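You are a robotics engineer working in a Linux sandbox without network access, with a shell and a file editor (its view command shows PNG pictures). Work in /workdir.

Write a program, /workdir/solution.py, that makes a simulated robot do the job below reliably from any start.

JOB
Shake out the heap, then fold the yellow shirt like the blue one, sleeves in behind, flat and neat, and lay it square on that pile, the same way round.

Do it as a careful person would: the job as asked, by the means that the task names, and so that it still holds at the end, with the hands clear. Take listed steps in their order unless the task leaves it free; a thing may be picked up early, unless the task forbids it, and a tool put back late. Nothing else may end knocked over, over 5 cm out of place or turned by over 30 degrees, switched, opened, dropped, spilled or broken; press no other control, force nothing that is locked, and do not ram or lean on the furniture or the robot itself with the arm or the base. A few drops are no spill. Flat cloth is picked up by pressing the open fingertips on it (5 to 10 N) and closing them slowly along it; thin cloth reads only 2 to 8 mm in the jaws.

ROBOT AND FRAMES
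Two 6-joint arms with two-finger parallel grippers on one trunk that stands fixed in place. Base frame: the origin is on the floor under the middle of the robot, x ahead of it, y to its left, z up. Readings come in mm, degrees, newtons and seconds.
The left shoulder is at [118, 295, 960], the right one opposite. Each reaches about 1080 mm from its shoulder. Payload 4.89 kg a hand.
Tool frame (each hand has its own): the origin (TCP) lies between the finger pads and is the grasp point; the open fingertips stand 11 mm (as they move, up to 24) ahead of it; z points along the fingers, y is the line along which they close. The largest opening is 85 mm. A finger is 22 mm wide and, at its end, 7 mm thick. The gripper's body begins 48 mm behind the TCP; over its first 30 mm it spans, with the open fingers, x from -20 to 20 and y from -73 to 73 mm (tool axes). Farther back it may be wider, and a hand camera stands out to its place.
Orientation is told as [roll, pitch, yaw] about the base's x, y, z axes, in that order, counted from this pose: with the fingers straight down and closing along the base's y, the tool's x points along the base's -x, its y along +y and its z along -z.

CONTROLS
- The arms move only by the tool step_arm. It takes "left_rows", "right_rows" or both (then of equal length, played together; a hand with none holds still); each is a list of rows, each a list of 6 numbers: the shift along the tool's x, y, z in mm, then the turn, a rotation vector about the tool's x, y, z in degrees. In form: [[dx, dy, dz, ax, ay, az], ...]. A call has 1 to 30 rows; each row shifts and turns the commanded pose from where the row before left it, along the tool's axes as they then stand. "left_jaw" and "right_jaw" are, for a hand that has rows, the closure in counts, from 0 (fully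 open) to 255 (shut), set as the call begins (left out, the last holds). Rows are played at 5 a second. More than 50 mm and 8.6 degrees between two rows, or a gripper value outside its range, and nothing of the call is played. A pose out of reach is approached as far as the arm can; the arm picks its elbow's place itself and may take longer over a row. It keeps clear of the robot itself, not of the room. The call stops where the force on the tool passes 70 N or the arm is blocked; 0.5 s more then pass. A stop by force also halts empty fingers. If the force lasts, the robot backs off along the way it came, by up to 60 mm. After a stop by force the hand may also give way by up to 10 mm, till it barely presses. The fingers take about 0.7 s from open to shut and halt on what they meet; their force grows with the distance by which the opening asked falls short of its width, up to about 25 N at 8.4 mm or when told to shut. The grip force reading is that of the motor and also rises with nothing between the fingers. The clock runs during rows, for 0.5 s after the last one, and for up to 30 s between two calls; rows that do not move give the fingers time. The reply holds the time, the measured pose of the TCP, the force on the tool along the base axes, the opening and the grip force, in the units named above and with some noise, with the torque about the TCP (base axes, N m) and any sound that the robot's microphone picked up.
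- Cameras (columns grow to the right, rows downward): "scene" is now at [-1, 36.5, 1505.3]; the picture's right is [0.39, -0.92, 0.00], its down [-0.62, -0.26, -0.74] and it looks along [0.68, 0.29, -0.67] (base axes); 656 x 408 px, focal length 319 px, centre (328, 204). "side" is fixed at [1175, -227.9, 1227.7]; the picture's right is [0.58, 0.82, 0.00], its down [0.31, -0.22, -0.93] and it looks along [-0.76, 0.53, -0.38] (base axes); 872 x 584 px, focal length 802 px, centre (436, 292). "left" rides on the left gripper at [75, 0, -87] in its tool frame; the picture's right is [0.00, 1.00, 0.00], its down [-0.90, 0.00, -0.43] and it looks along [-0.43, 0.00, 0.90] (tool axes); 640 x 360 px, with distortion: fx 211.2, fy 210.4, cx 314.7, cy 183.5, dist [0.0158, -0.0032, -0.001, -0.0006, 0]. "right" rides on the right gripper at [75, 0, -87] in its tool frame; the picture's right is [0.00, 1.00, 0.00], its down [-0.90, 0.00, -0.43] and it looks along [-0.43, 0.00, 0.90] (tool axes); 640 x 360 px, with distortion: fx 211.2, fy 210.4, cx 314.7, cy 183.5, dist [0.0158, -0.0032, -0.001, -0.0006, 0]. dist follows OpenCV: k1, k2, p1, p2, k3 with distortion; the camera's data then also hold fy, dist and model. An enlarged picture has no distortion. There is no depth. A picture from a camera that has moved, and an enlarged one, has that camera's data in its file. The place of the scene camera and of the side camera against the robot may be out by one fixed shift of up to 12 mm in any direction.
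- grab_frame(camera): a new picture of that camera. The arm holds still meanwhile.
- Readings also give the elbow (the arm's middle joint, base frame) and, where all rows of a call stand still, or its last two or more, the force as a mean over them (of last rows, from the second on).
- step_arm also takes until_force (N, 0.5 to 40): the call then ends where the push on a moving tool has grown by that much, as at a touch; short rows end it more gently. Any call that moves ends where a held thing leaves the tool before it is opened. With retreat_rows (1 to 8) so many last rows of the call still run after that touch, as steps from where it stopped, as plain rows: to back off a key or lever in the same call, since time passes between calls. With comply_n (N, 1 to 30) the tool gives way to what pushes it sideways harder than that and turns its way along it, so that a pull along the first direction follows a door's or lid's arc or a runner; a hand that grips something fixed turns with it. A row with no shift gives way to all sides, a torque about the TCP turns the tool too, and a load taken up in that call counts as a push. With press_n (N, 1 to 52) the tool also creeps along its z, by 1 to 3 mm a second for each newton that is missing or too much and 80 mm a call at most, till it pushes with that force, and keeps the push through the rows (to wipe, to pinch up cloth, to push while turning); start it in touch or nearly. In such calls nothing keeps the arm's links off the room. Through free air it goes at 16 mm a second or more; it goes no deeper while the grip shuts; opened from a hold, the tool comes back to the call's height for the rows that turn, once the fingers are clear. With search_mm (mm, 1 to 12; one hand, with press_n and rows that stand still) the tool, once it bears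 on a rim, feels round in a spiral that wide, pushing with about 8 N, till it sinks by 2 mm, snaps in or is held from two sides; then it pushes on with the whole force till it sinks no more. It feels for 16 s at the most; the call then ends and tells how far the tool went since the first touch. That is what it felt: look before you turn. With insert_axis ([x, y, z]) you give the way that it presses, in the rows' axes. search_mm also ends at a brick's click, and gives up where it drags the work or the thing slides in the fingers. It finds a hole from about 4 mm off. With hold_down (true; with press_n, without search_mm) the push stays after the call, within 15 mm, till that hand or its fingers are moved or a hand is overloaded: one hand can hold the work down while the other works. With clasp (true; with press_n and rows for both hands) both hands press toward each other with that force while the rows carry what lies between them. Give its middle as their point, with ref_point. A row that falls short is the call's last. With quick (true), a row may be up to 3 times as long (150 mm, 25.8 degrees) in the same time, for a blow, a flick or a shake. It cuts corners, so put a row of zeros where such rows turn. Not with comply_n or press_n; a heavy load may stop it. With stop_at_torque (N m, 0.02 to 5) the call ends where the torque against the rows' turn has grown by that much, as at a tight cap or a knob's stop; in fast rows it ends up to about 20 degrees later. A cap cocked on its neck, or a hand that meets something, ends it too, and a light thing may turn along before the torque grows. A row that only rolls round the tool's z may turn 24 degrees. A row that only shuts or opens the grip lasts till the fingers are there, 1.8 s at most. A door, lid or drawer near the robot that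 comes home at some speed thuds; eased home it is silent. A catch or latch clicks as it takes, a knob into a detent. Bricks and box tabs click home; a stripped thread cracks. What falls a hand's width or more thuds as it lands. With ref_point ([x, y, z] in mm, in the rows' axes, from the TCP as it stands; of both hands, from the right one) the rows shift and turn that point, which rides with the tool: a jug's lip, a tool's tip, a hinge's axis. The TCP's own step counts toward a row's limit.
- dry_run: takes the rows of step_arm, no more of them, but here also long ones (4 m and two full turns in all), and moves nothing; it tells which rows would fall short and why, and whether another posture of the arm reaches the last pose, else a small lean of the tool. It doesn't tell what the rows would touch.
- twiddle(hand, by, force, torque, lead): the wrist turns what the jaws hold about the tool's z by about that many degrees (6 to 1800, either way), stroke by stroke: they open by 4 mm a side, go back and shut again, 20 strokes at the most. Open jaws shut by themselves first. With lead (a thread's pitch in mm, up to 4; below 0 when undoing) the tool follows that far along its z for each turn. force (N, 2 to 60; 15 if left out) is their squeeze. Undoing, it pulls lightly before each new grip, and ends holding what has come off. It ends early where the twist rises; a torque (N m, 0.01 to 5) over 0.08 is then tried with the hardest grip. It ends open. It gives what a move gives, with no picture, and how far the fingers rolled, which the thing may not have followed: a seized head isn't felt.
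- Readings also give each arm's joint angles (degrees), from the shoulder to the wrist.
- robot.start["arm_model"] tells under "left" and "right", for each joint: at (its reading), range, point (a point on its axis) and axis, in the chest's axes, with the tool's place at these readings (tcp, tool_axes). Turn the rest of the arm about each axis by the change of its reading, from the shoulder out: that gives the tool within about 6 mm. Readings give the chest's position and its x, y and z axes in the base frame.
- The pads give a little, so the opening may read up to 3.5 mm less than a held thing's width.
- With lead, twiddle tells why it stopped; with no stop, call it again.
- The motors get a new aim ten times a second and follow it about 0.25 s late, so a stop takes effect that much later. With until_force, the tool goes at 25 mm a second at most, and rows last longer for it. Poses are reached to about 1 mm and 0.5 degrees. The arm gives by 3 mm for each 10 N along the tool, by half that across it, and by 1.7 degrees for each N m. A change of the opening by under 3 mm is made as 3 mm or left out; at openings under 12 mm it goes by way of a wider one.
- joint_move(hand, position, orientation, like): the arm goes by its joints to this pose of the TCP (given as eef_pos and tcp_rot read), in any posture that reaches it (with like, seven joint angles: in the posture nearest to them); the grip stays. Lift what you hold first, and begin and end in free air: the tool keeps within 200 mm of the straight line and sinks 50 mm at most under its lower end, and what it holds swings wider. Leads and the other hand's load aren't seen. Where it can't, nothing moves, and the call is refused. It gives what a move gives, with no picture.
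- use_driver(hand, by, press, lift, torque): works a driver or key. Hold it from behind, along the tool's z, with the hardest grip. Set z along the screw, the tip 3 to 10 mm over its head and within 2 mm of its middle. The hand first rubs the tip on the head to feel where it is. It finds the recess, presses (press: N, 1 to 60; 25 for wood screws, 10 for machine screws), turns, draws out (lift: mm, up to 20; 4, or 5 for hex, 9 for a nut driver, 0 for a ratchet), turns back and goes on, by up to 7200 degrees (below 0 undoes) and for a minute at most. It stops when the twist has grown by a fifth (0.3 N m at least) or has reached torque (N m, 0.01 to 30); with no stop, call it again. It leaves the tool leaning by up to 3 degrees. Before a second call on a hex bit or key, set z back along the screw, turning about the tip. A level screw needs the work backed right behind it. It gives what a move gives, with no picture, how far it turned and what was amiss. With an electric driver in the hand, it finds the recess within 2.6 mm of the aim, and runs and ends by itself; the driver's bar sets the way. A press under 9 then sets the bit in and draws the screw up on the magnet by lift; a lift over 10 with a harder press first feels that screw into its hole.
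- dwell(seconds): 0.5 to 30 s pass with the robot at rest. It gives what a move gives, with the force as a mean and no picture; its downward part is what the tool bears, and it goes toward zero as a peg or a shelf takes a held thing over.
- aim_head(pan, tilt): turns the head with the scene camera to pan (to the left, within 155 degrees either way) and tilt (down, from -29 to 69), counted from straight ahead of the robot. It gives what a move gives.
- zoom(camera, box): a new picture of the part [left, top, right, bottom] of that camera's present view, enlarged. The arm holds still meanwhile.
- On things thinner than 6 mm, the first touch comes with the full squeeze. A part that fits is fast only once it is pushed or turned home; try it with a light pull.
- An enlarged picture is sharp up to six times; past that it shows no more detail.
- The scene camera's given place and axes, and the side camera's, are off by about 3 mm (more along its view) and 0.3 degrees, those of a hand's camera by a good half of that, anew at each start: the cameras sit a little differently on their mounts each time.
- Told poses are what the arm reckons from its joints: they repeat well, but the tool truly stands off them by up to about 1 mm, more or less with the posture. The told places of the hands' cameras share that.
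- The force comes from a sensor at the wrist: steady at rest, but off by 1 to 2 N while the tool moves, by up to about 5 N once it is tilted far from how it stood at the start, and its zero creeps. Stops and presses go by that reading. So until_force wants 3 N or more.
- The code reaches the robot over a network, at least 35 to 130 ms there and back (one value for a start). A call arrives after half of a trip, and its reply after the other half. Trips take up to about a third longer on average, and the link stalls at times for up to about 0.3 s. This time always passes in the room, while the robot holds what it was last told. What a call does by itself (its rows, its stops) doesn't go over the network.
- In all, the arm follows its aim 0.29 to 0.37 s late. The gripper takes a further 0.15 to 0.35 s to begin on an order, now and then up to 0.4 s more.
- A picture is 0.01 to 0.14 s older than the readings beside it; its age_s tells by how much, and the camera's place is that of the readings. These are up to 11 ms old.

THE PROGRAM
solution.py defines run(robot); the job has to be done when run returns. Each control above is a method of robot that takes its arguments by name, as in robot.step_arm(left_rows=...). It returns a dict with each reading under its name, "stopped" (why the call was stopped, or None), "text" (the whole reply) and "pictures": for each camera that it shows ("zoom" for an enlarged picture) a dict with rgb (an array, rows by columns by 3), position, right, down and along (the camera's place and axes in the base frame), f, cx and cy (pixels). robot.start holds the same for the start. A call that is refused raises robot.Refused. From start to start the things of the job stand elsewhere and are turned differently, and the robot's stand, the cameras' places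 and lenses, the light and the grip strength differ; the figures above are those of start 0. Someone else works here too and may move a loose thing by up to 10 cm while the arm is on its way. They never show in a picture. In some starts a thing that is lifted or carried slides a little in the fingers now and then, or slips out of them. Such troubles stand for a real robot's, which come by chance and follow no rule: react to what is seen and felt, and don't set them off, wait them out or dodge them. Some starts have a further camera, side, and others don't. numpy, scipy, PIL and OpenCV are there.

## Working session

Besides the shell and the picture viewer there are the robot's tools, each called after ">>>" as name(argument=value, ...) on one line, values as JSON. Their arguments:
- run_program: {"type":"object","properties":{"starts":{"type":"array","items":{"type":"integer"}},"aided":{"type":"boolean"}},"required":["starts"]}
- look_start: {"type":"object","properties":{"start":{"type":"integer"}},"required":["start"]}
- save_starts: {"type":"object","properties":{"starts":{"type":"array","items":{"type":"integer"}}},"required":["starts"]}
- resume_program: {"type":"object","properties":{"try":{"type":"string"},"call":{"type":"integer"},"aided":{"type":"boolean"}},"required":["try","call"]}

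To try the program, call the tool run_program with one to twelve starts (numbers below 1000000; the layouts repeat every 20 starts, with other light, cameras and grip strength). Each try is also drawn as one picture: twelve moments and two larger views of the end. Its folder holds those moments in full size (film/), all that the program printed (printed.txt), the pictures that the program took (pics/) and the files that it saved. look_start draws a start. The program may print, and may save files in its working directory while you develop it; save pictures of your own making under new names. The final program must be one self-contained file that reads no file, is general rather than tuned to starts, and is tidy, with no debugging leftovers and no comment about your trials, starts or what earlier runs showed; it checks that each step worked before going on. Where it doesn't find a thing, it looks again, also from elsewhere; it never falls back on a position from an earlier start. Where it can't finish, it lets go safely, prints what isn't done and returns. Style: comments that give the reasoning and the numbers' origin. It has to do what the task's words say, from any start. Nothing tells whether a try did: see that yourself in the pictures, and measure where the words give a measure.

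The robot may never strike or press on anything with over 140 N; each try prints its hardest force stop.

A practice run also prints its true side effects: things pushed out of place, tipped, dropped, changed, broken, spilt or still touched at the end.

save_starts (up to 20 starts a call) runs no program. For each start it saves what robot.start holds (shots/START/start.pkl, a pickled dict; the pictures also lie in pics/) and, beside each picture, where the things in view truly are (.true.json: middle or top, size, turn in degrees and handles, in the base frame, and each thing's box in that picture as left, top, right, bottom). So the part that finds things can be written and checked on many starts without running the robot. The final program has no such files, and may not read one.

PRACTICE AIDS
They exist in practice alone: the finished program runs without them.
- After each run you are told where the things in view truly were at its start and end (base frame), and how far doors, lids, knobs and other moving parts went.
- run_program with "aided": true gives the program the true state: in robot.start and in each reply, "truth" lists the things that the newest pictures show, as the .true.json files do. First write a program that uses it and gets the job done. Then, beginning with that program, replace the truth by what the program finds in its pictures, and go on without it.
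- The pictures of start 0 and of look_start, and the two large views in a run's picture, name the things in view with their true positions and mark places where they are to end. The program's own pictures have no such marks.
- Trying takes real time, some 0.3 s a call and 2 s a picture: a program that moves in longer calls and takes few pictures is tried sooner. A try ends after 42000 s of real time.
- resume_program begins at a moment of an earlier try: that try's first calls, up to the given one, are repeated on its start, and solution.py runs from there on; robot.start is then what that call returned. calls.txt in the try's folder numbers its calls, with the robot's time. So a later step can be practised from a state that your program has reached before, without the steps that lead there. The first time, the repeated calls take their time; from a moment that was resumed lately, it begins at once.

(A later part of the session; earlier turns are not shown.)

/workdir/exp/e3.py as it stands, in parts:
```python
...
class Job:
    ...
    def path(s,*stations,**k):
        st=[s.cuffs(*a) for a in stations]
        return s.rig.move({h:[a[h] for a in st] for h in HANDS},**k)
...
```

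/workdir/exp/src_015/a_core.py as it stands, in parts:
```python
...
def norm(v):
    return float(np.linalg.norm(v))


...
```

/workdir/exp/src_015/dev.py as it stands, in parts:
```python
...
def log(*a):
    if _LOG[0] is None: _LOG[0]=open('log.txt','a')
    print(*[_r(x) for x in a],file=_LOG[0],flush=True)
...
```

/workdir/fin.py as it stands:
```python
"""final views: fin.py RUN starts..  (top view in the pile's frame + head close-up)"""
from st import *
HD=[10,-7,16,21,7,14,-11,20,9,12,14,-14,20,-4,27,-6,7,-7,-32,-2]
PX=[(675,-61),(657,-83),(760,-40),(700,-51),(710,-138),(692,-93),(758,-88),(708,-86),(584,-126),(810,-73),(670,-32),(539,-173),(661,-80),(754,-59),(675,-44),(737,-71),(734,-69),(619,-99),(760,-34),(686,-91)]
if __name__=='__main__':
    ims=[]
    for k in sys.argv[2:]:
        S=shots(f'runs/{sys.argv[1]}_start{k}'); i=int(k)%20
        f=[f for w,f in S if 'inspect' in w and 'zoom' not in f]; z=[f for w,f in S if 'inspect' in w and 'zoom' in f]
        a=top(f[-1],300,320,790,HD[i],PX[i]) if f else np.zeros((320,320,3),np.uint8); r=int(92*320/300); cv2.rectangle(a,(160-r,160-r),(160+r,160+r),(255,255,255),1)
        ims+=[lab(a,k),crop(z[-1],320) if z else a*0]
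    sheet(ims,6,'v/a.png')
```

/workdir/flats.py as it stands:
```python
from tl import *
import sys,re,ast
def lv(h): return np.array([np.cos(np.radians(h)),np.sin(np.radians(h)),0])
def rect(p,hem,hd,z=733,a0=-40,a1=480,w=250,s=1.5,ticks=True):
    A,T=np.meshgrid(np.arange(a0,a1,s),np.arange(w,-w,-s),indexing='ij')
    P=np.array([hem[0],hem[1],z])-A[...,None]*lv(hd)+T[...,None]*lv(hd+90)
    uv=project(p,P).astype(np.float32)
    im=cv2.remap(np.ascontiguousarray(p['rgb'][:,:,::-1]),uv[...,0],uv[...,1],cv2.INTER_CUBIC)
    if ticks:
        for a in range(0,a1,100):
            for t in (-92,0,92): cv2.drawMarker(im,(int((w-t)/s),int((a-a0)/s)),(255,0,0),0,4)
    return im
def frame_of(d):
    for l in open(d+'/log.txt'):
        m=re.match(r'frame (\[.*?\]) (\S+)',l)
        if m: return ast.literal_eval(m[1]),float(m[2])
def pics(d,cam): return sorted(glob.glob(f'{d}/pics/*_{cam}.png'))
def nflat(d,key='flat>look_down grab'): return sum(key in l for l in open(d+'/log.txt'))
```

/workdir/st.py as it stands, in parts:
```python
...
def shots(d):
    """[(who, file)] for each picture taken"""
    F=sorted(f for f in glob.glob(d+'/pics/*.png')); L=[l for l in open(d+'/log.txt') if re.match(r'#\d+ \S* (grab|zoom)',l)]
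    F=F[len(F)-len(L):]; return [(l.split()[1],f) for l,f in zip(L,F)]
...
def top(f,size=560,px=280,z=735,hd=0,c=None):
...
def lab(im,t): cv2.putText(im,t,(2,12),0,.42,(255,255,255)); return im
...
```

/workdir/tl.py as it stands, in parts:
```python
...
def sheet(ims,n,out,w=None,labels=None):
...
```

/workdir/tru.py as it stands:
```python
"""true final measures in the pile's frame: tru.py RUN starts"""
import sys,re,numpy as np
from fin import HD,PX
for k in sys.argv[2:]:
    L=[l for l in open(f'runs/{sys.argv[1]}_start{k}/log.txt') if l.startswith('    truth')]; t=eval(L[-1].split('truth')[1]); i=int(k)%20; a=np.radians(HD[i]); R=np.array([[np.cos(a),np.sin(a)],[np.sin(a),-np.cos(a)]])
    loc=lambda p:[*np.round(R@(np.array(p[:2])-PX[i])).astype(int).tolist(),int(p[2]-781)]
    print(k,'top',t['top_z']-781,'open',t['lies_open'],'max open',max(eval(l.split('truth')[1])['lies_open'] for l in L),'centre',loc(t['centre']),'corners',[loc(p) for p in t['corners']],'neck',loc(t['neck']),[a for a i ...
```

View /workdir/v/a.png

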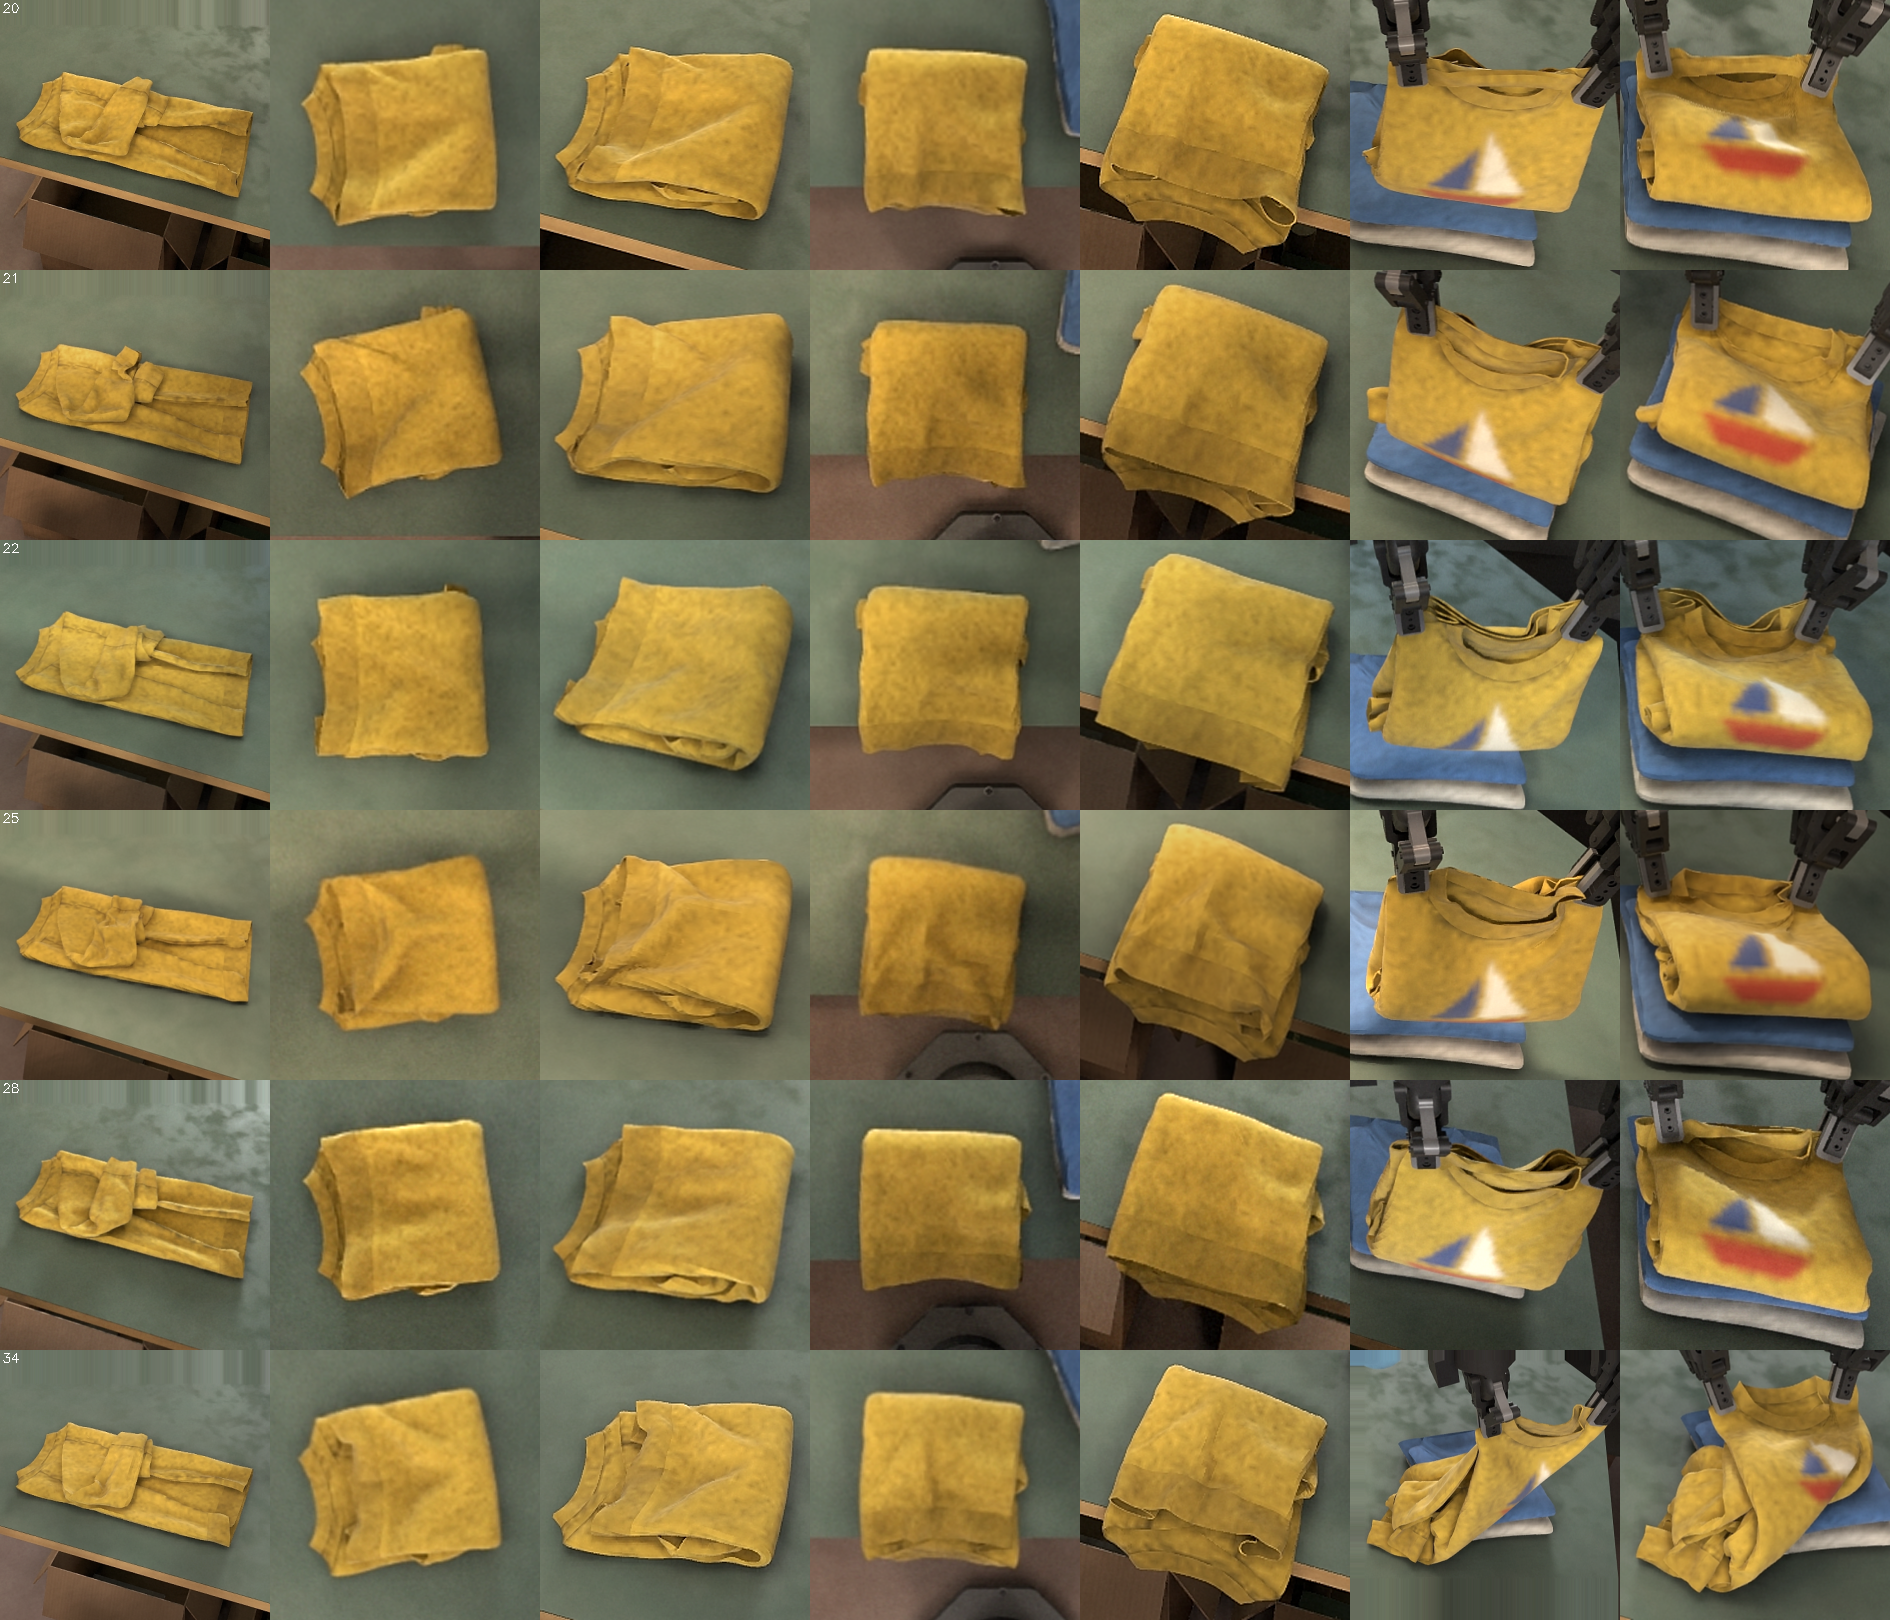

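```bash
cd /workdir; cat > /tmp/q4.py <<'E'
import sys,re,numpy as np
for k in sys.argv[2:]:
    L=open(f'/workdir/runs/{sys.argv[1]}_start{k}/log.txt').read().split('\n'); o=[]; who=''
    for l in L:
        if l.startswith('#'): who=l.split()[1]; kind=l.split()[2]
        if l.startswith('    truth') and kind=='grab' and any(s in who for s in('second','tuck','bring','inspect','_pat')):
            t=eval(l.split('truth')[1]); n=np.array(t['neck']); c=np.array(t['centre']); d=(n-c)[:2]; d/=np.linalg.norm(d); base=781 if 'inspect' in who else 730
            nm=[s for s in('second','tuck','bring','inspect','_pat') if s in who][0]
            o.append(f"{nm[:4]} h{t['top_z']-base:.0f}/{c[2]-base:.0f}"+(" cuffs "+','.join(f"{(n-np.array(p))[:2]@d:.0f}" for p in t['own_corners'][:2]) if nm!='second' else ''))
    print(k,' | '.join(o))
E
python3 /tmp/q4.py 015 20 21 22 25 28 30 31 32 34 36 37 39; python3 /tmp/q4.py 012 3 4 10 15 0 9; python3 /tmp/q4.py 011 18 9 8; python3 st.py 015 20 21 22 25 32 36
```

```text
20 seco h23/5 | tuck h41/11 cuffs 179,214 | brin h50/16 cuffs 161,152 | brin h46/14 cuffs 150,141 | brin h45/14 cuffs 142,134 | insp h48/18 cuffs 145,135
21 seco h25/5 | tuck h40/11 cuffs 156,201 | tuck h45/11 cuffs 161,201 | brin h54/17 cuffs 143,152 | brin h47/15 cuffs 131,136 | insp h49/19 cuffs 133,120
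22 seco h26/5 | tuck h44/11 cuffs 159,208 | brin h55/18 cuffs 114,138 | brin h47/16 cuffs 103,122 | insp h53/19 cuffs 94,112
25 seco h23/5 | tuck h43/11 cuffs 165,189 | tuck h45/11 cuffs 156,188 | brin h49/17 cuffs 142,163 | brin h45/15 cuffs 124,145 | insp h56/22 cuffs 117,115
28 seco h20/5 | tuck h36/11 cuffs 151,184 | brin h49/17 cuffs 141,150 | brin h46/15 cuffs 130,139 | brin h45/14 cuffs 121,130 | insp h48/19 cuffs 124,120
30 seco h21/5 | tuck h37/11 cuffs 173,204 | brin h52/17 cuffs 153,163 | brin h47/15 cuffs 147,153 | brin h46/14 cuffs 142,149 | insp h55/20 cuffs 129,122
31 seco h19/5 | tuck h37/11 cuffs 138,193 | brin h43/15 cuffs 139,173 | brin h42/14 cuffs 126,160 | brin h40/13 cuffs 108,142 | insp h52/20 cuffs 120,130
32 seco h37/7 | tuck h47/13 cuffs 174,248 | tuck h46/13 cuffs 175,253 | brin h62/20 cuffs 143,138 | brin h53/17 cuffs 135,128 | brin h50/16 cuffs 131,121 | insp h53/20 cuffs 111,83
34 seco h26/5 | tuck h38/11 cuffs 168,169 | brin h45/15 cuffs 161,165 | brin h43/14 cuffs 146,151 | insp h46/2 cuffs 218,223
36 seco h28/5 | tuck h43/11 cuffs 199,191 | brin h54/18 cuffs 155,172 | brin h48/15 cuffs 144,161 | brin h47/15 cuffs 136,153 | insp h62/23 cuffs 113,133
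37 seco h22/5 | tuck h42/12 cuffs 166,176 | tuck h39/11 cuffs 155,175 | brin h48/16 cuffs 148,162 | brin h45/15 cuffs 136,151 | brin h44/14 cuffs 135,148 | insp h49/19 cuffs 130,135
39 seco h24/5 | tuck h38/11 cuffs 133,187 | brin h49/17 cuffs 128,159 | brin h45/15 cuffs 117,147 | insp h47/19 cuffs 114,129
3 seco h28/6 | tuck h42/11 cuffs 168,182 | insp h54/20 cuffs 119,140 | insp h46/17 cuffs 118,139
4 seco h24/7 | tuck h50/14 cuffs 170,180 | tuck h49/12 cuffs 173,170 | insp h58/20 cuffs 106,90 | insp h49/17 cuffs 143,130
10 seco h25/5 | tuck h44/11 cuffs 163,181 | insp h53/19 cuffs 109,106
15 seco h29/6 | tuck h39/11 cuffs 106,169 | tuck h41/11 cuffs 98,168 | insp h49/20 cuffs 74,131
0 seco h23/5 | tuck h37/11 cuffs 178,186 | insp h45/-10 cuffs 169,166
9 seco h25/5 | tuck h50/12 cuffs 174,173 | insp h37/-9 cuffs 166,169
18 seco h22/5 | insp h39/8 cuffs 100,179
9 seco h33/6 | insp h38/8 cuffs 92,139
8 seco h31/6 | insp h50/21 cuffs 119,134
```

View /workdir/v/a.png

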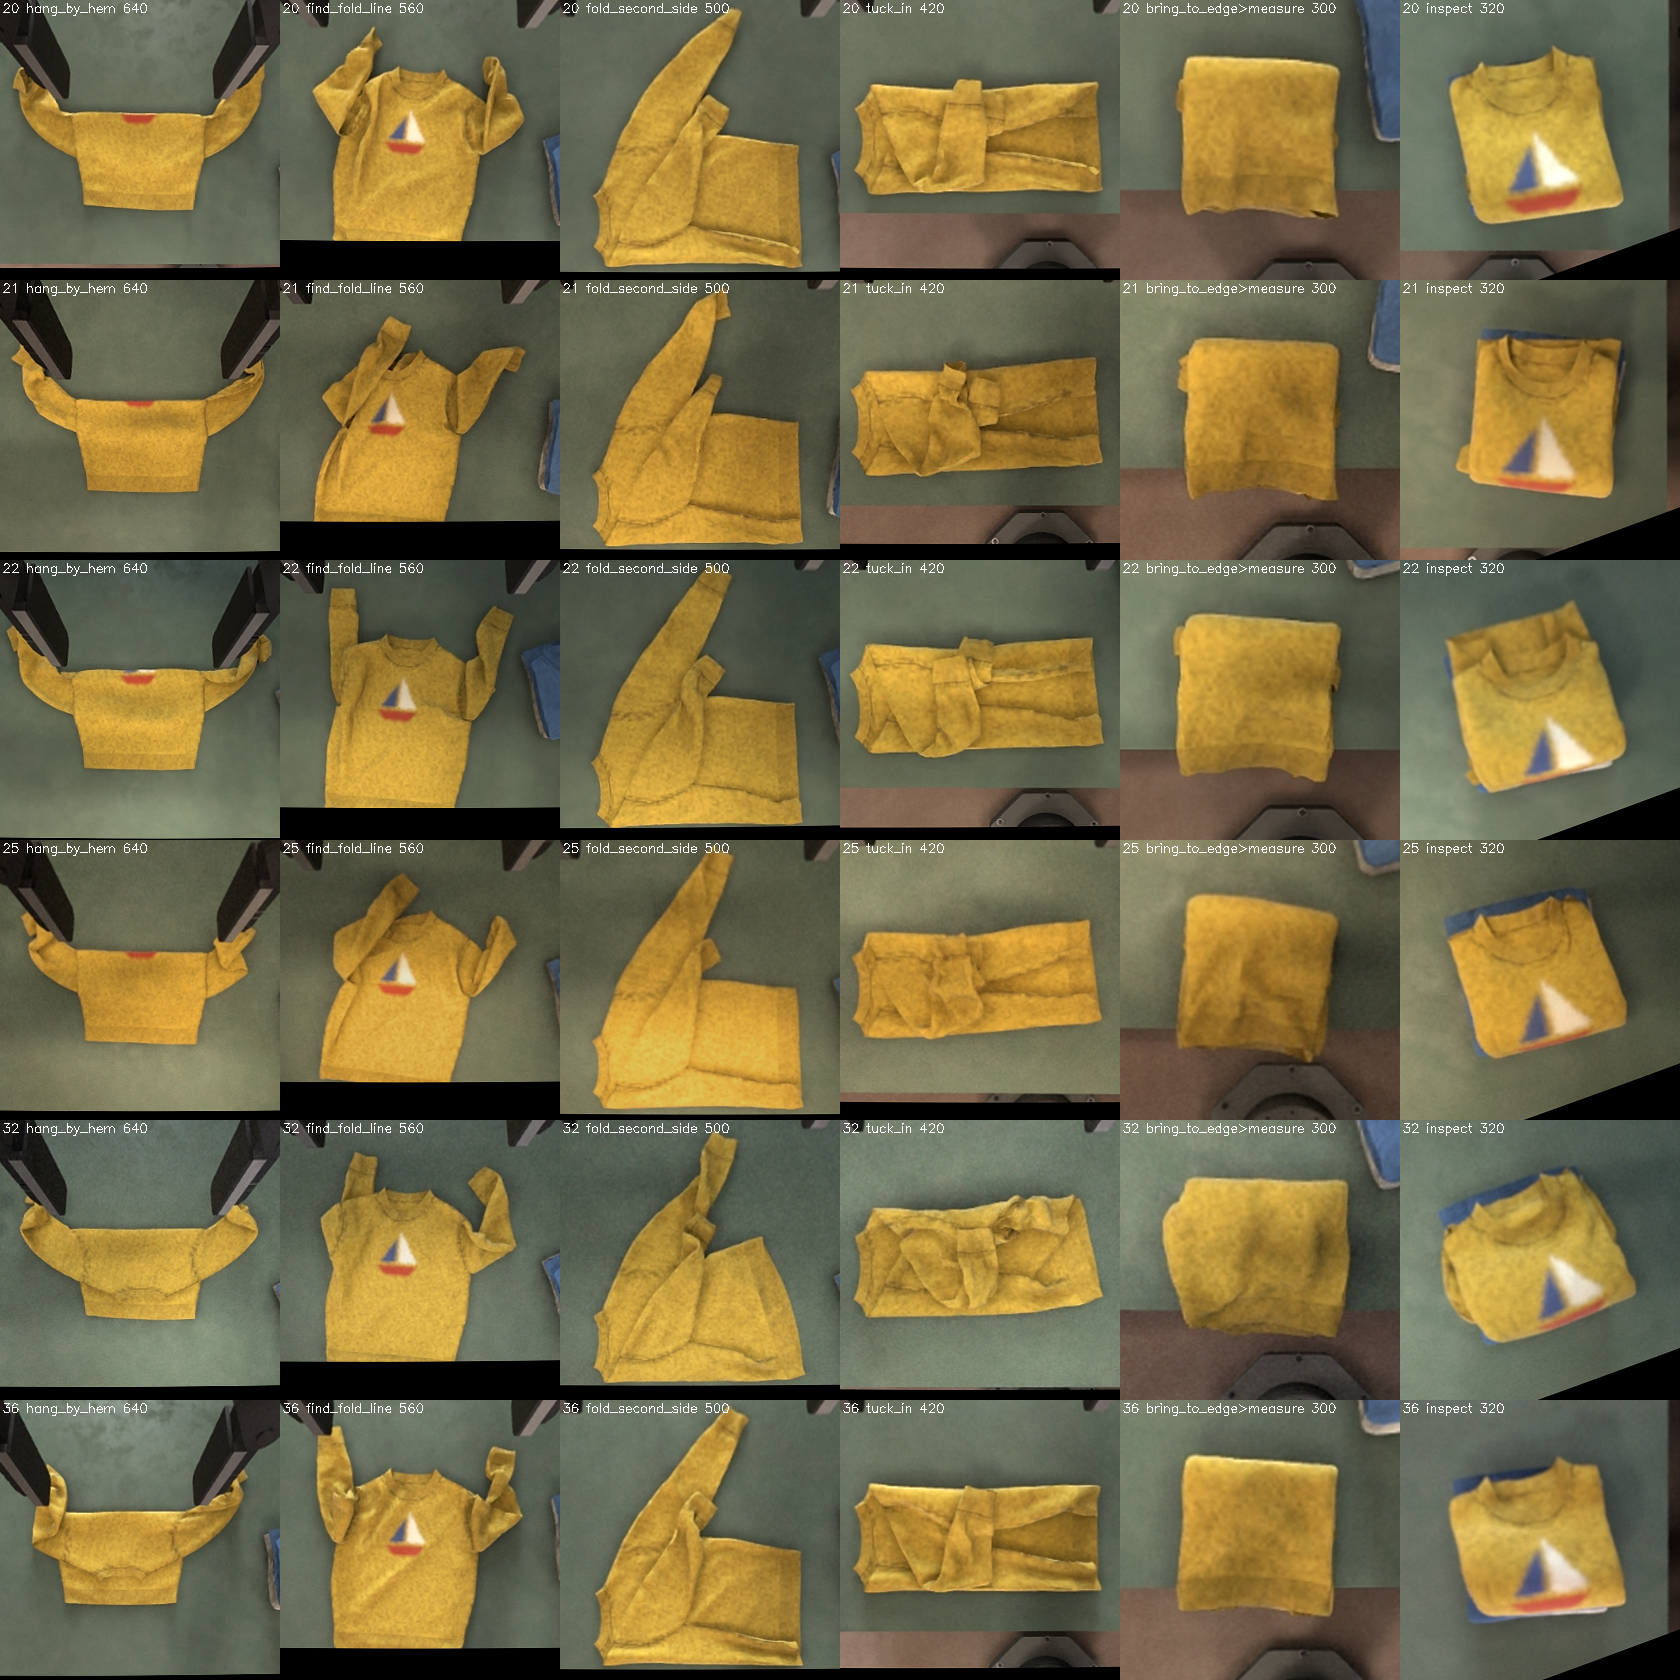

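```bash
cd /workdir
cp /tmp/q3.py /tmp/q4.py exp/; for s in 20 21 22 25 28 30 31 34 36 39; do grep -E "^strip" runs/015_start$s/log.txt | head -1 | sed 's/strip \[[^]]*\]//' | cut -c1-200; grep -E "^second" runs/015_start$s/log.txt; done; cat > /tmp/q5.py <<'E'
import sys; sys.path.insert(0,'/workdir')
from st import *
ims=[]
for k in sys.argv[2:]:
    S=shots(f'runs/{sys.argv[1]}_start{k}')
    g=[f for w,f in S if 'bring_to_edge' in w and 'zoom' not in f]; c=[f for w,f in S if w.endswith('clamp')]
    ims+=[lab(top(g[0],280,270),k)]+[cv2.resize(cv2.imread(f)[60:320,185:445],(270,270)) for f in c[0::2]+c[1::2]]
sheet(ims,7,'v/a.png')
E
python3 /tmp/q5.py 015 20 31 36 39 30
```

```text
 91.0 156.44 354.43 [-2, -2, 0, 0, 0, 1, 0, 0, 0, 0, 0, 0, 0, 0, 0, 0, 0] [157, 158, 158, 158, 158, 157, 153, 151, 152, 166, 168, 156, 153, 155, 155, 158, 158]
second [720.7, 88.5, 730.0] 90.59 39.96 282.99 262.16
 91.97 152.51 362.17 [0, -1, -1, 1, 0, 0, 1, 0, 0, 0, 1, 0, -5, -4, -4, 0, 0] [155, 154, 154, 153, 152, 152, 151, 151, 150, 157, 175, 176, 154, 151, 151, 154, 155]
second [693.7, 54.8, 729.8] 91.12 48.84 289.17 271.47
 92.32 156.72 357.46 [-1, 0, 0, 0, 0, 0, 0, 1, 2, 0, 0, -5, -9, -8, -4, 0, 1] [160, 159, 158, 156, 157, 156, 154, 157, 162, 164, 157, 150, 152, 155, 156, 158, 161]
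second [700.4, 100.3, 729.7] 91.65 37.23 288.98 250.93
 91.87 150.01 359.57 [-1, -1, 0, 0, 0, 1, 0, 0, 0, 1, 1, -1, -5, -6, -2, 0, 1] [148, 149, 149, 150, 150, 149, 149, 150, 148, 161, 165, 164, 162, 151, 154, 156, 157]
second [690.0, 64.7, 729.6] 90.72 46.34 300.02 267.82
 91.73 152.5 357.78 [-5, -2, -2, 0, 0, 1, 0, 0, 1, 1, 1, -7, -10, -12, -10, 0, 1] [155, 155, 158, 154, 153, 151, 150, 148, 149, 149, 160, 158, 157, 155, 150, 154, 153]
second [699.7, 30.5, 730.4] 91.11 41.89 296.27 264.09
 89.99 155.26 356.59 [0, 0, -1, -1, -1, -1, -1, -1, 0, 0, 0, 0, -1, 0, 0, 0, 0] [156, 152, 154, 154, 156, 156, 156, 154, 152, 158, 158, 156, 154, 156, 158, 160, 160]
second [691.0, 137.4, 730.1] 88.8 38.98 286.71 252.75
 92.3 157.81 357.75 [0, 0, -1, -1, 0, 0, 0, 1, 1, 0, 1, -7, -11, -12, 0, 0, 1] [160, 161, 160, 158, 157, 158, 156, 155, 164, 160, 161, 160, 156, 155, 157, 158, 157]
second [696.8, -26.6, 730.4] 91.21 38.86 291.25 250.18
 89.97 154.05 354.17 [0, 0, 0, -1, -1, 0, 0, 2, 2, 1, 1, -2, -4, -4, 0, 3, 1] [156, 154, 154, 152, 152, 154, 154, 152, 154, 159, 159, 157, 155, 155, 155, 157, 157]
second [691.7, 128.5, 729.6] 88.79 39.79 283.76 247.62
 89.99 152.06 354.63 [-1, -1, -1, 0, 0, 0, -1, 0, 0, 0, 0, -1, -1, 0, 0, 0, 0] [156, 158, 156, 154, 154, 156, 152, 150, 152, 154, 150, 150, 150, 152, 152, 154, 154]
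second [691.9, 91.8, 730.0] 88.71 35.17 284.68 245.21
 91.74 153.65 355.77 [-2, -2, 0, 0, 0, 0, 0, 0, 1, 1, 2, 0, -2, -4, -5, 0, 0] [153, 154, 154, 153, 153, 150, 150, 149, 153, 156, 150, 165, 161, 160, 154, 155, 155]
second [700.4, 60.7, 730.2] 91.16 37.43 281.76 252.73
```

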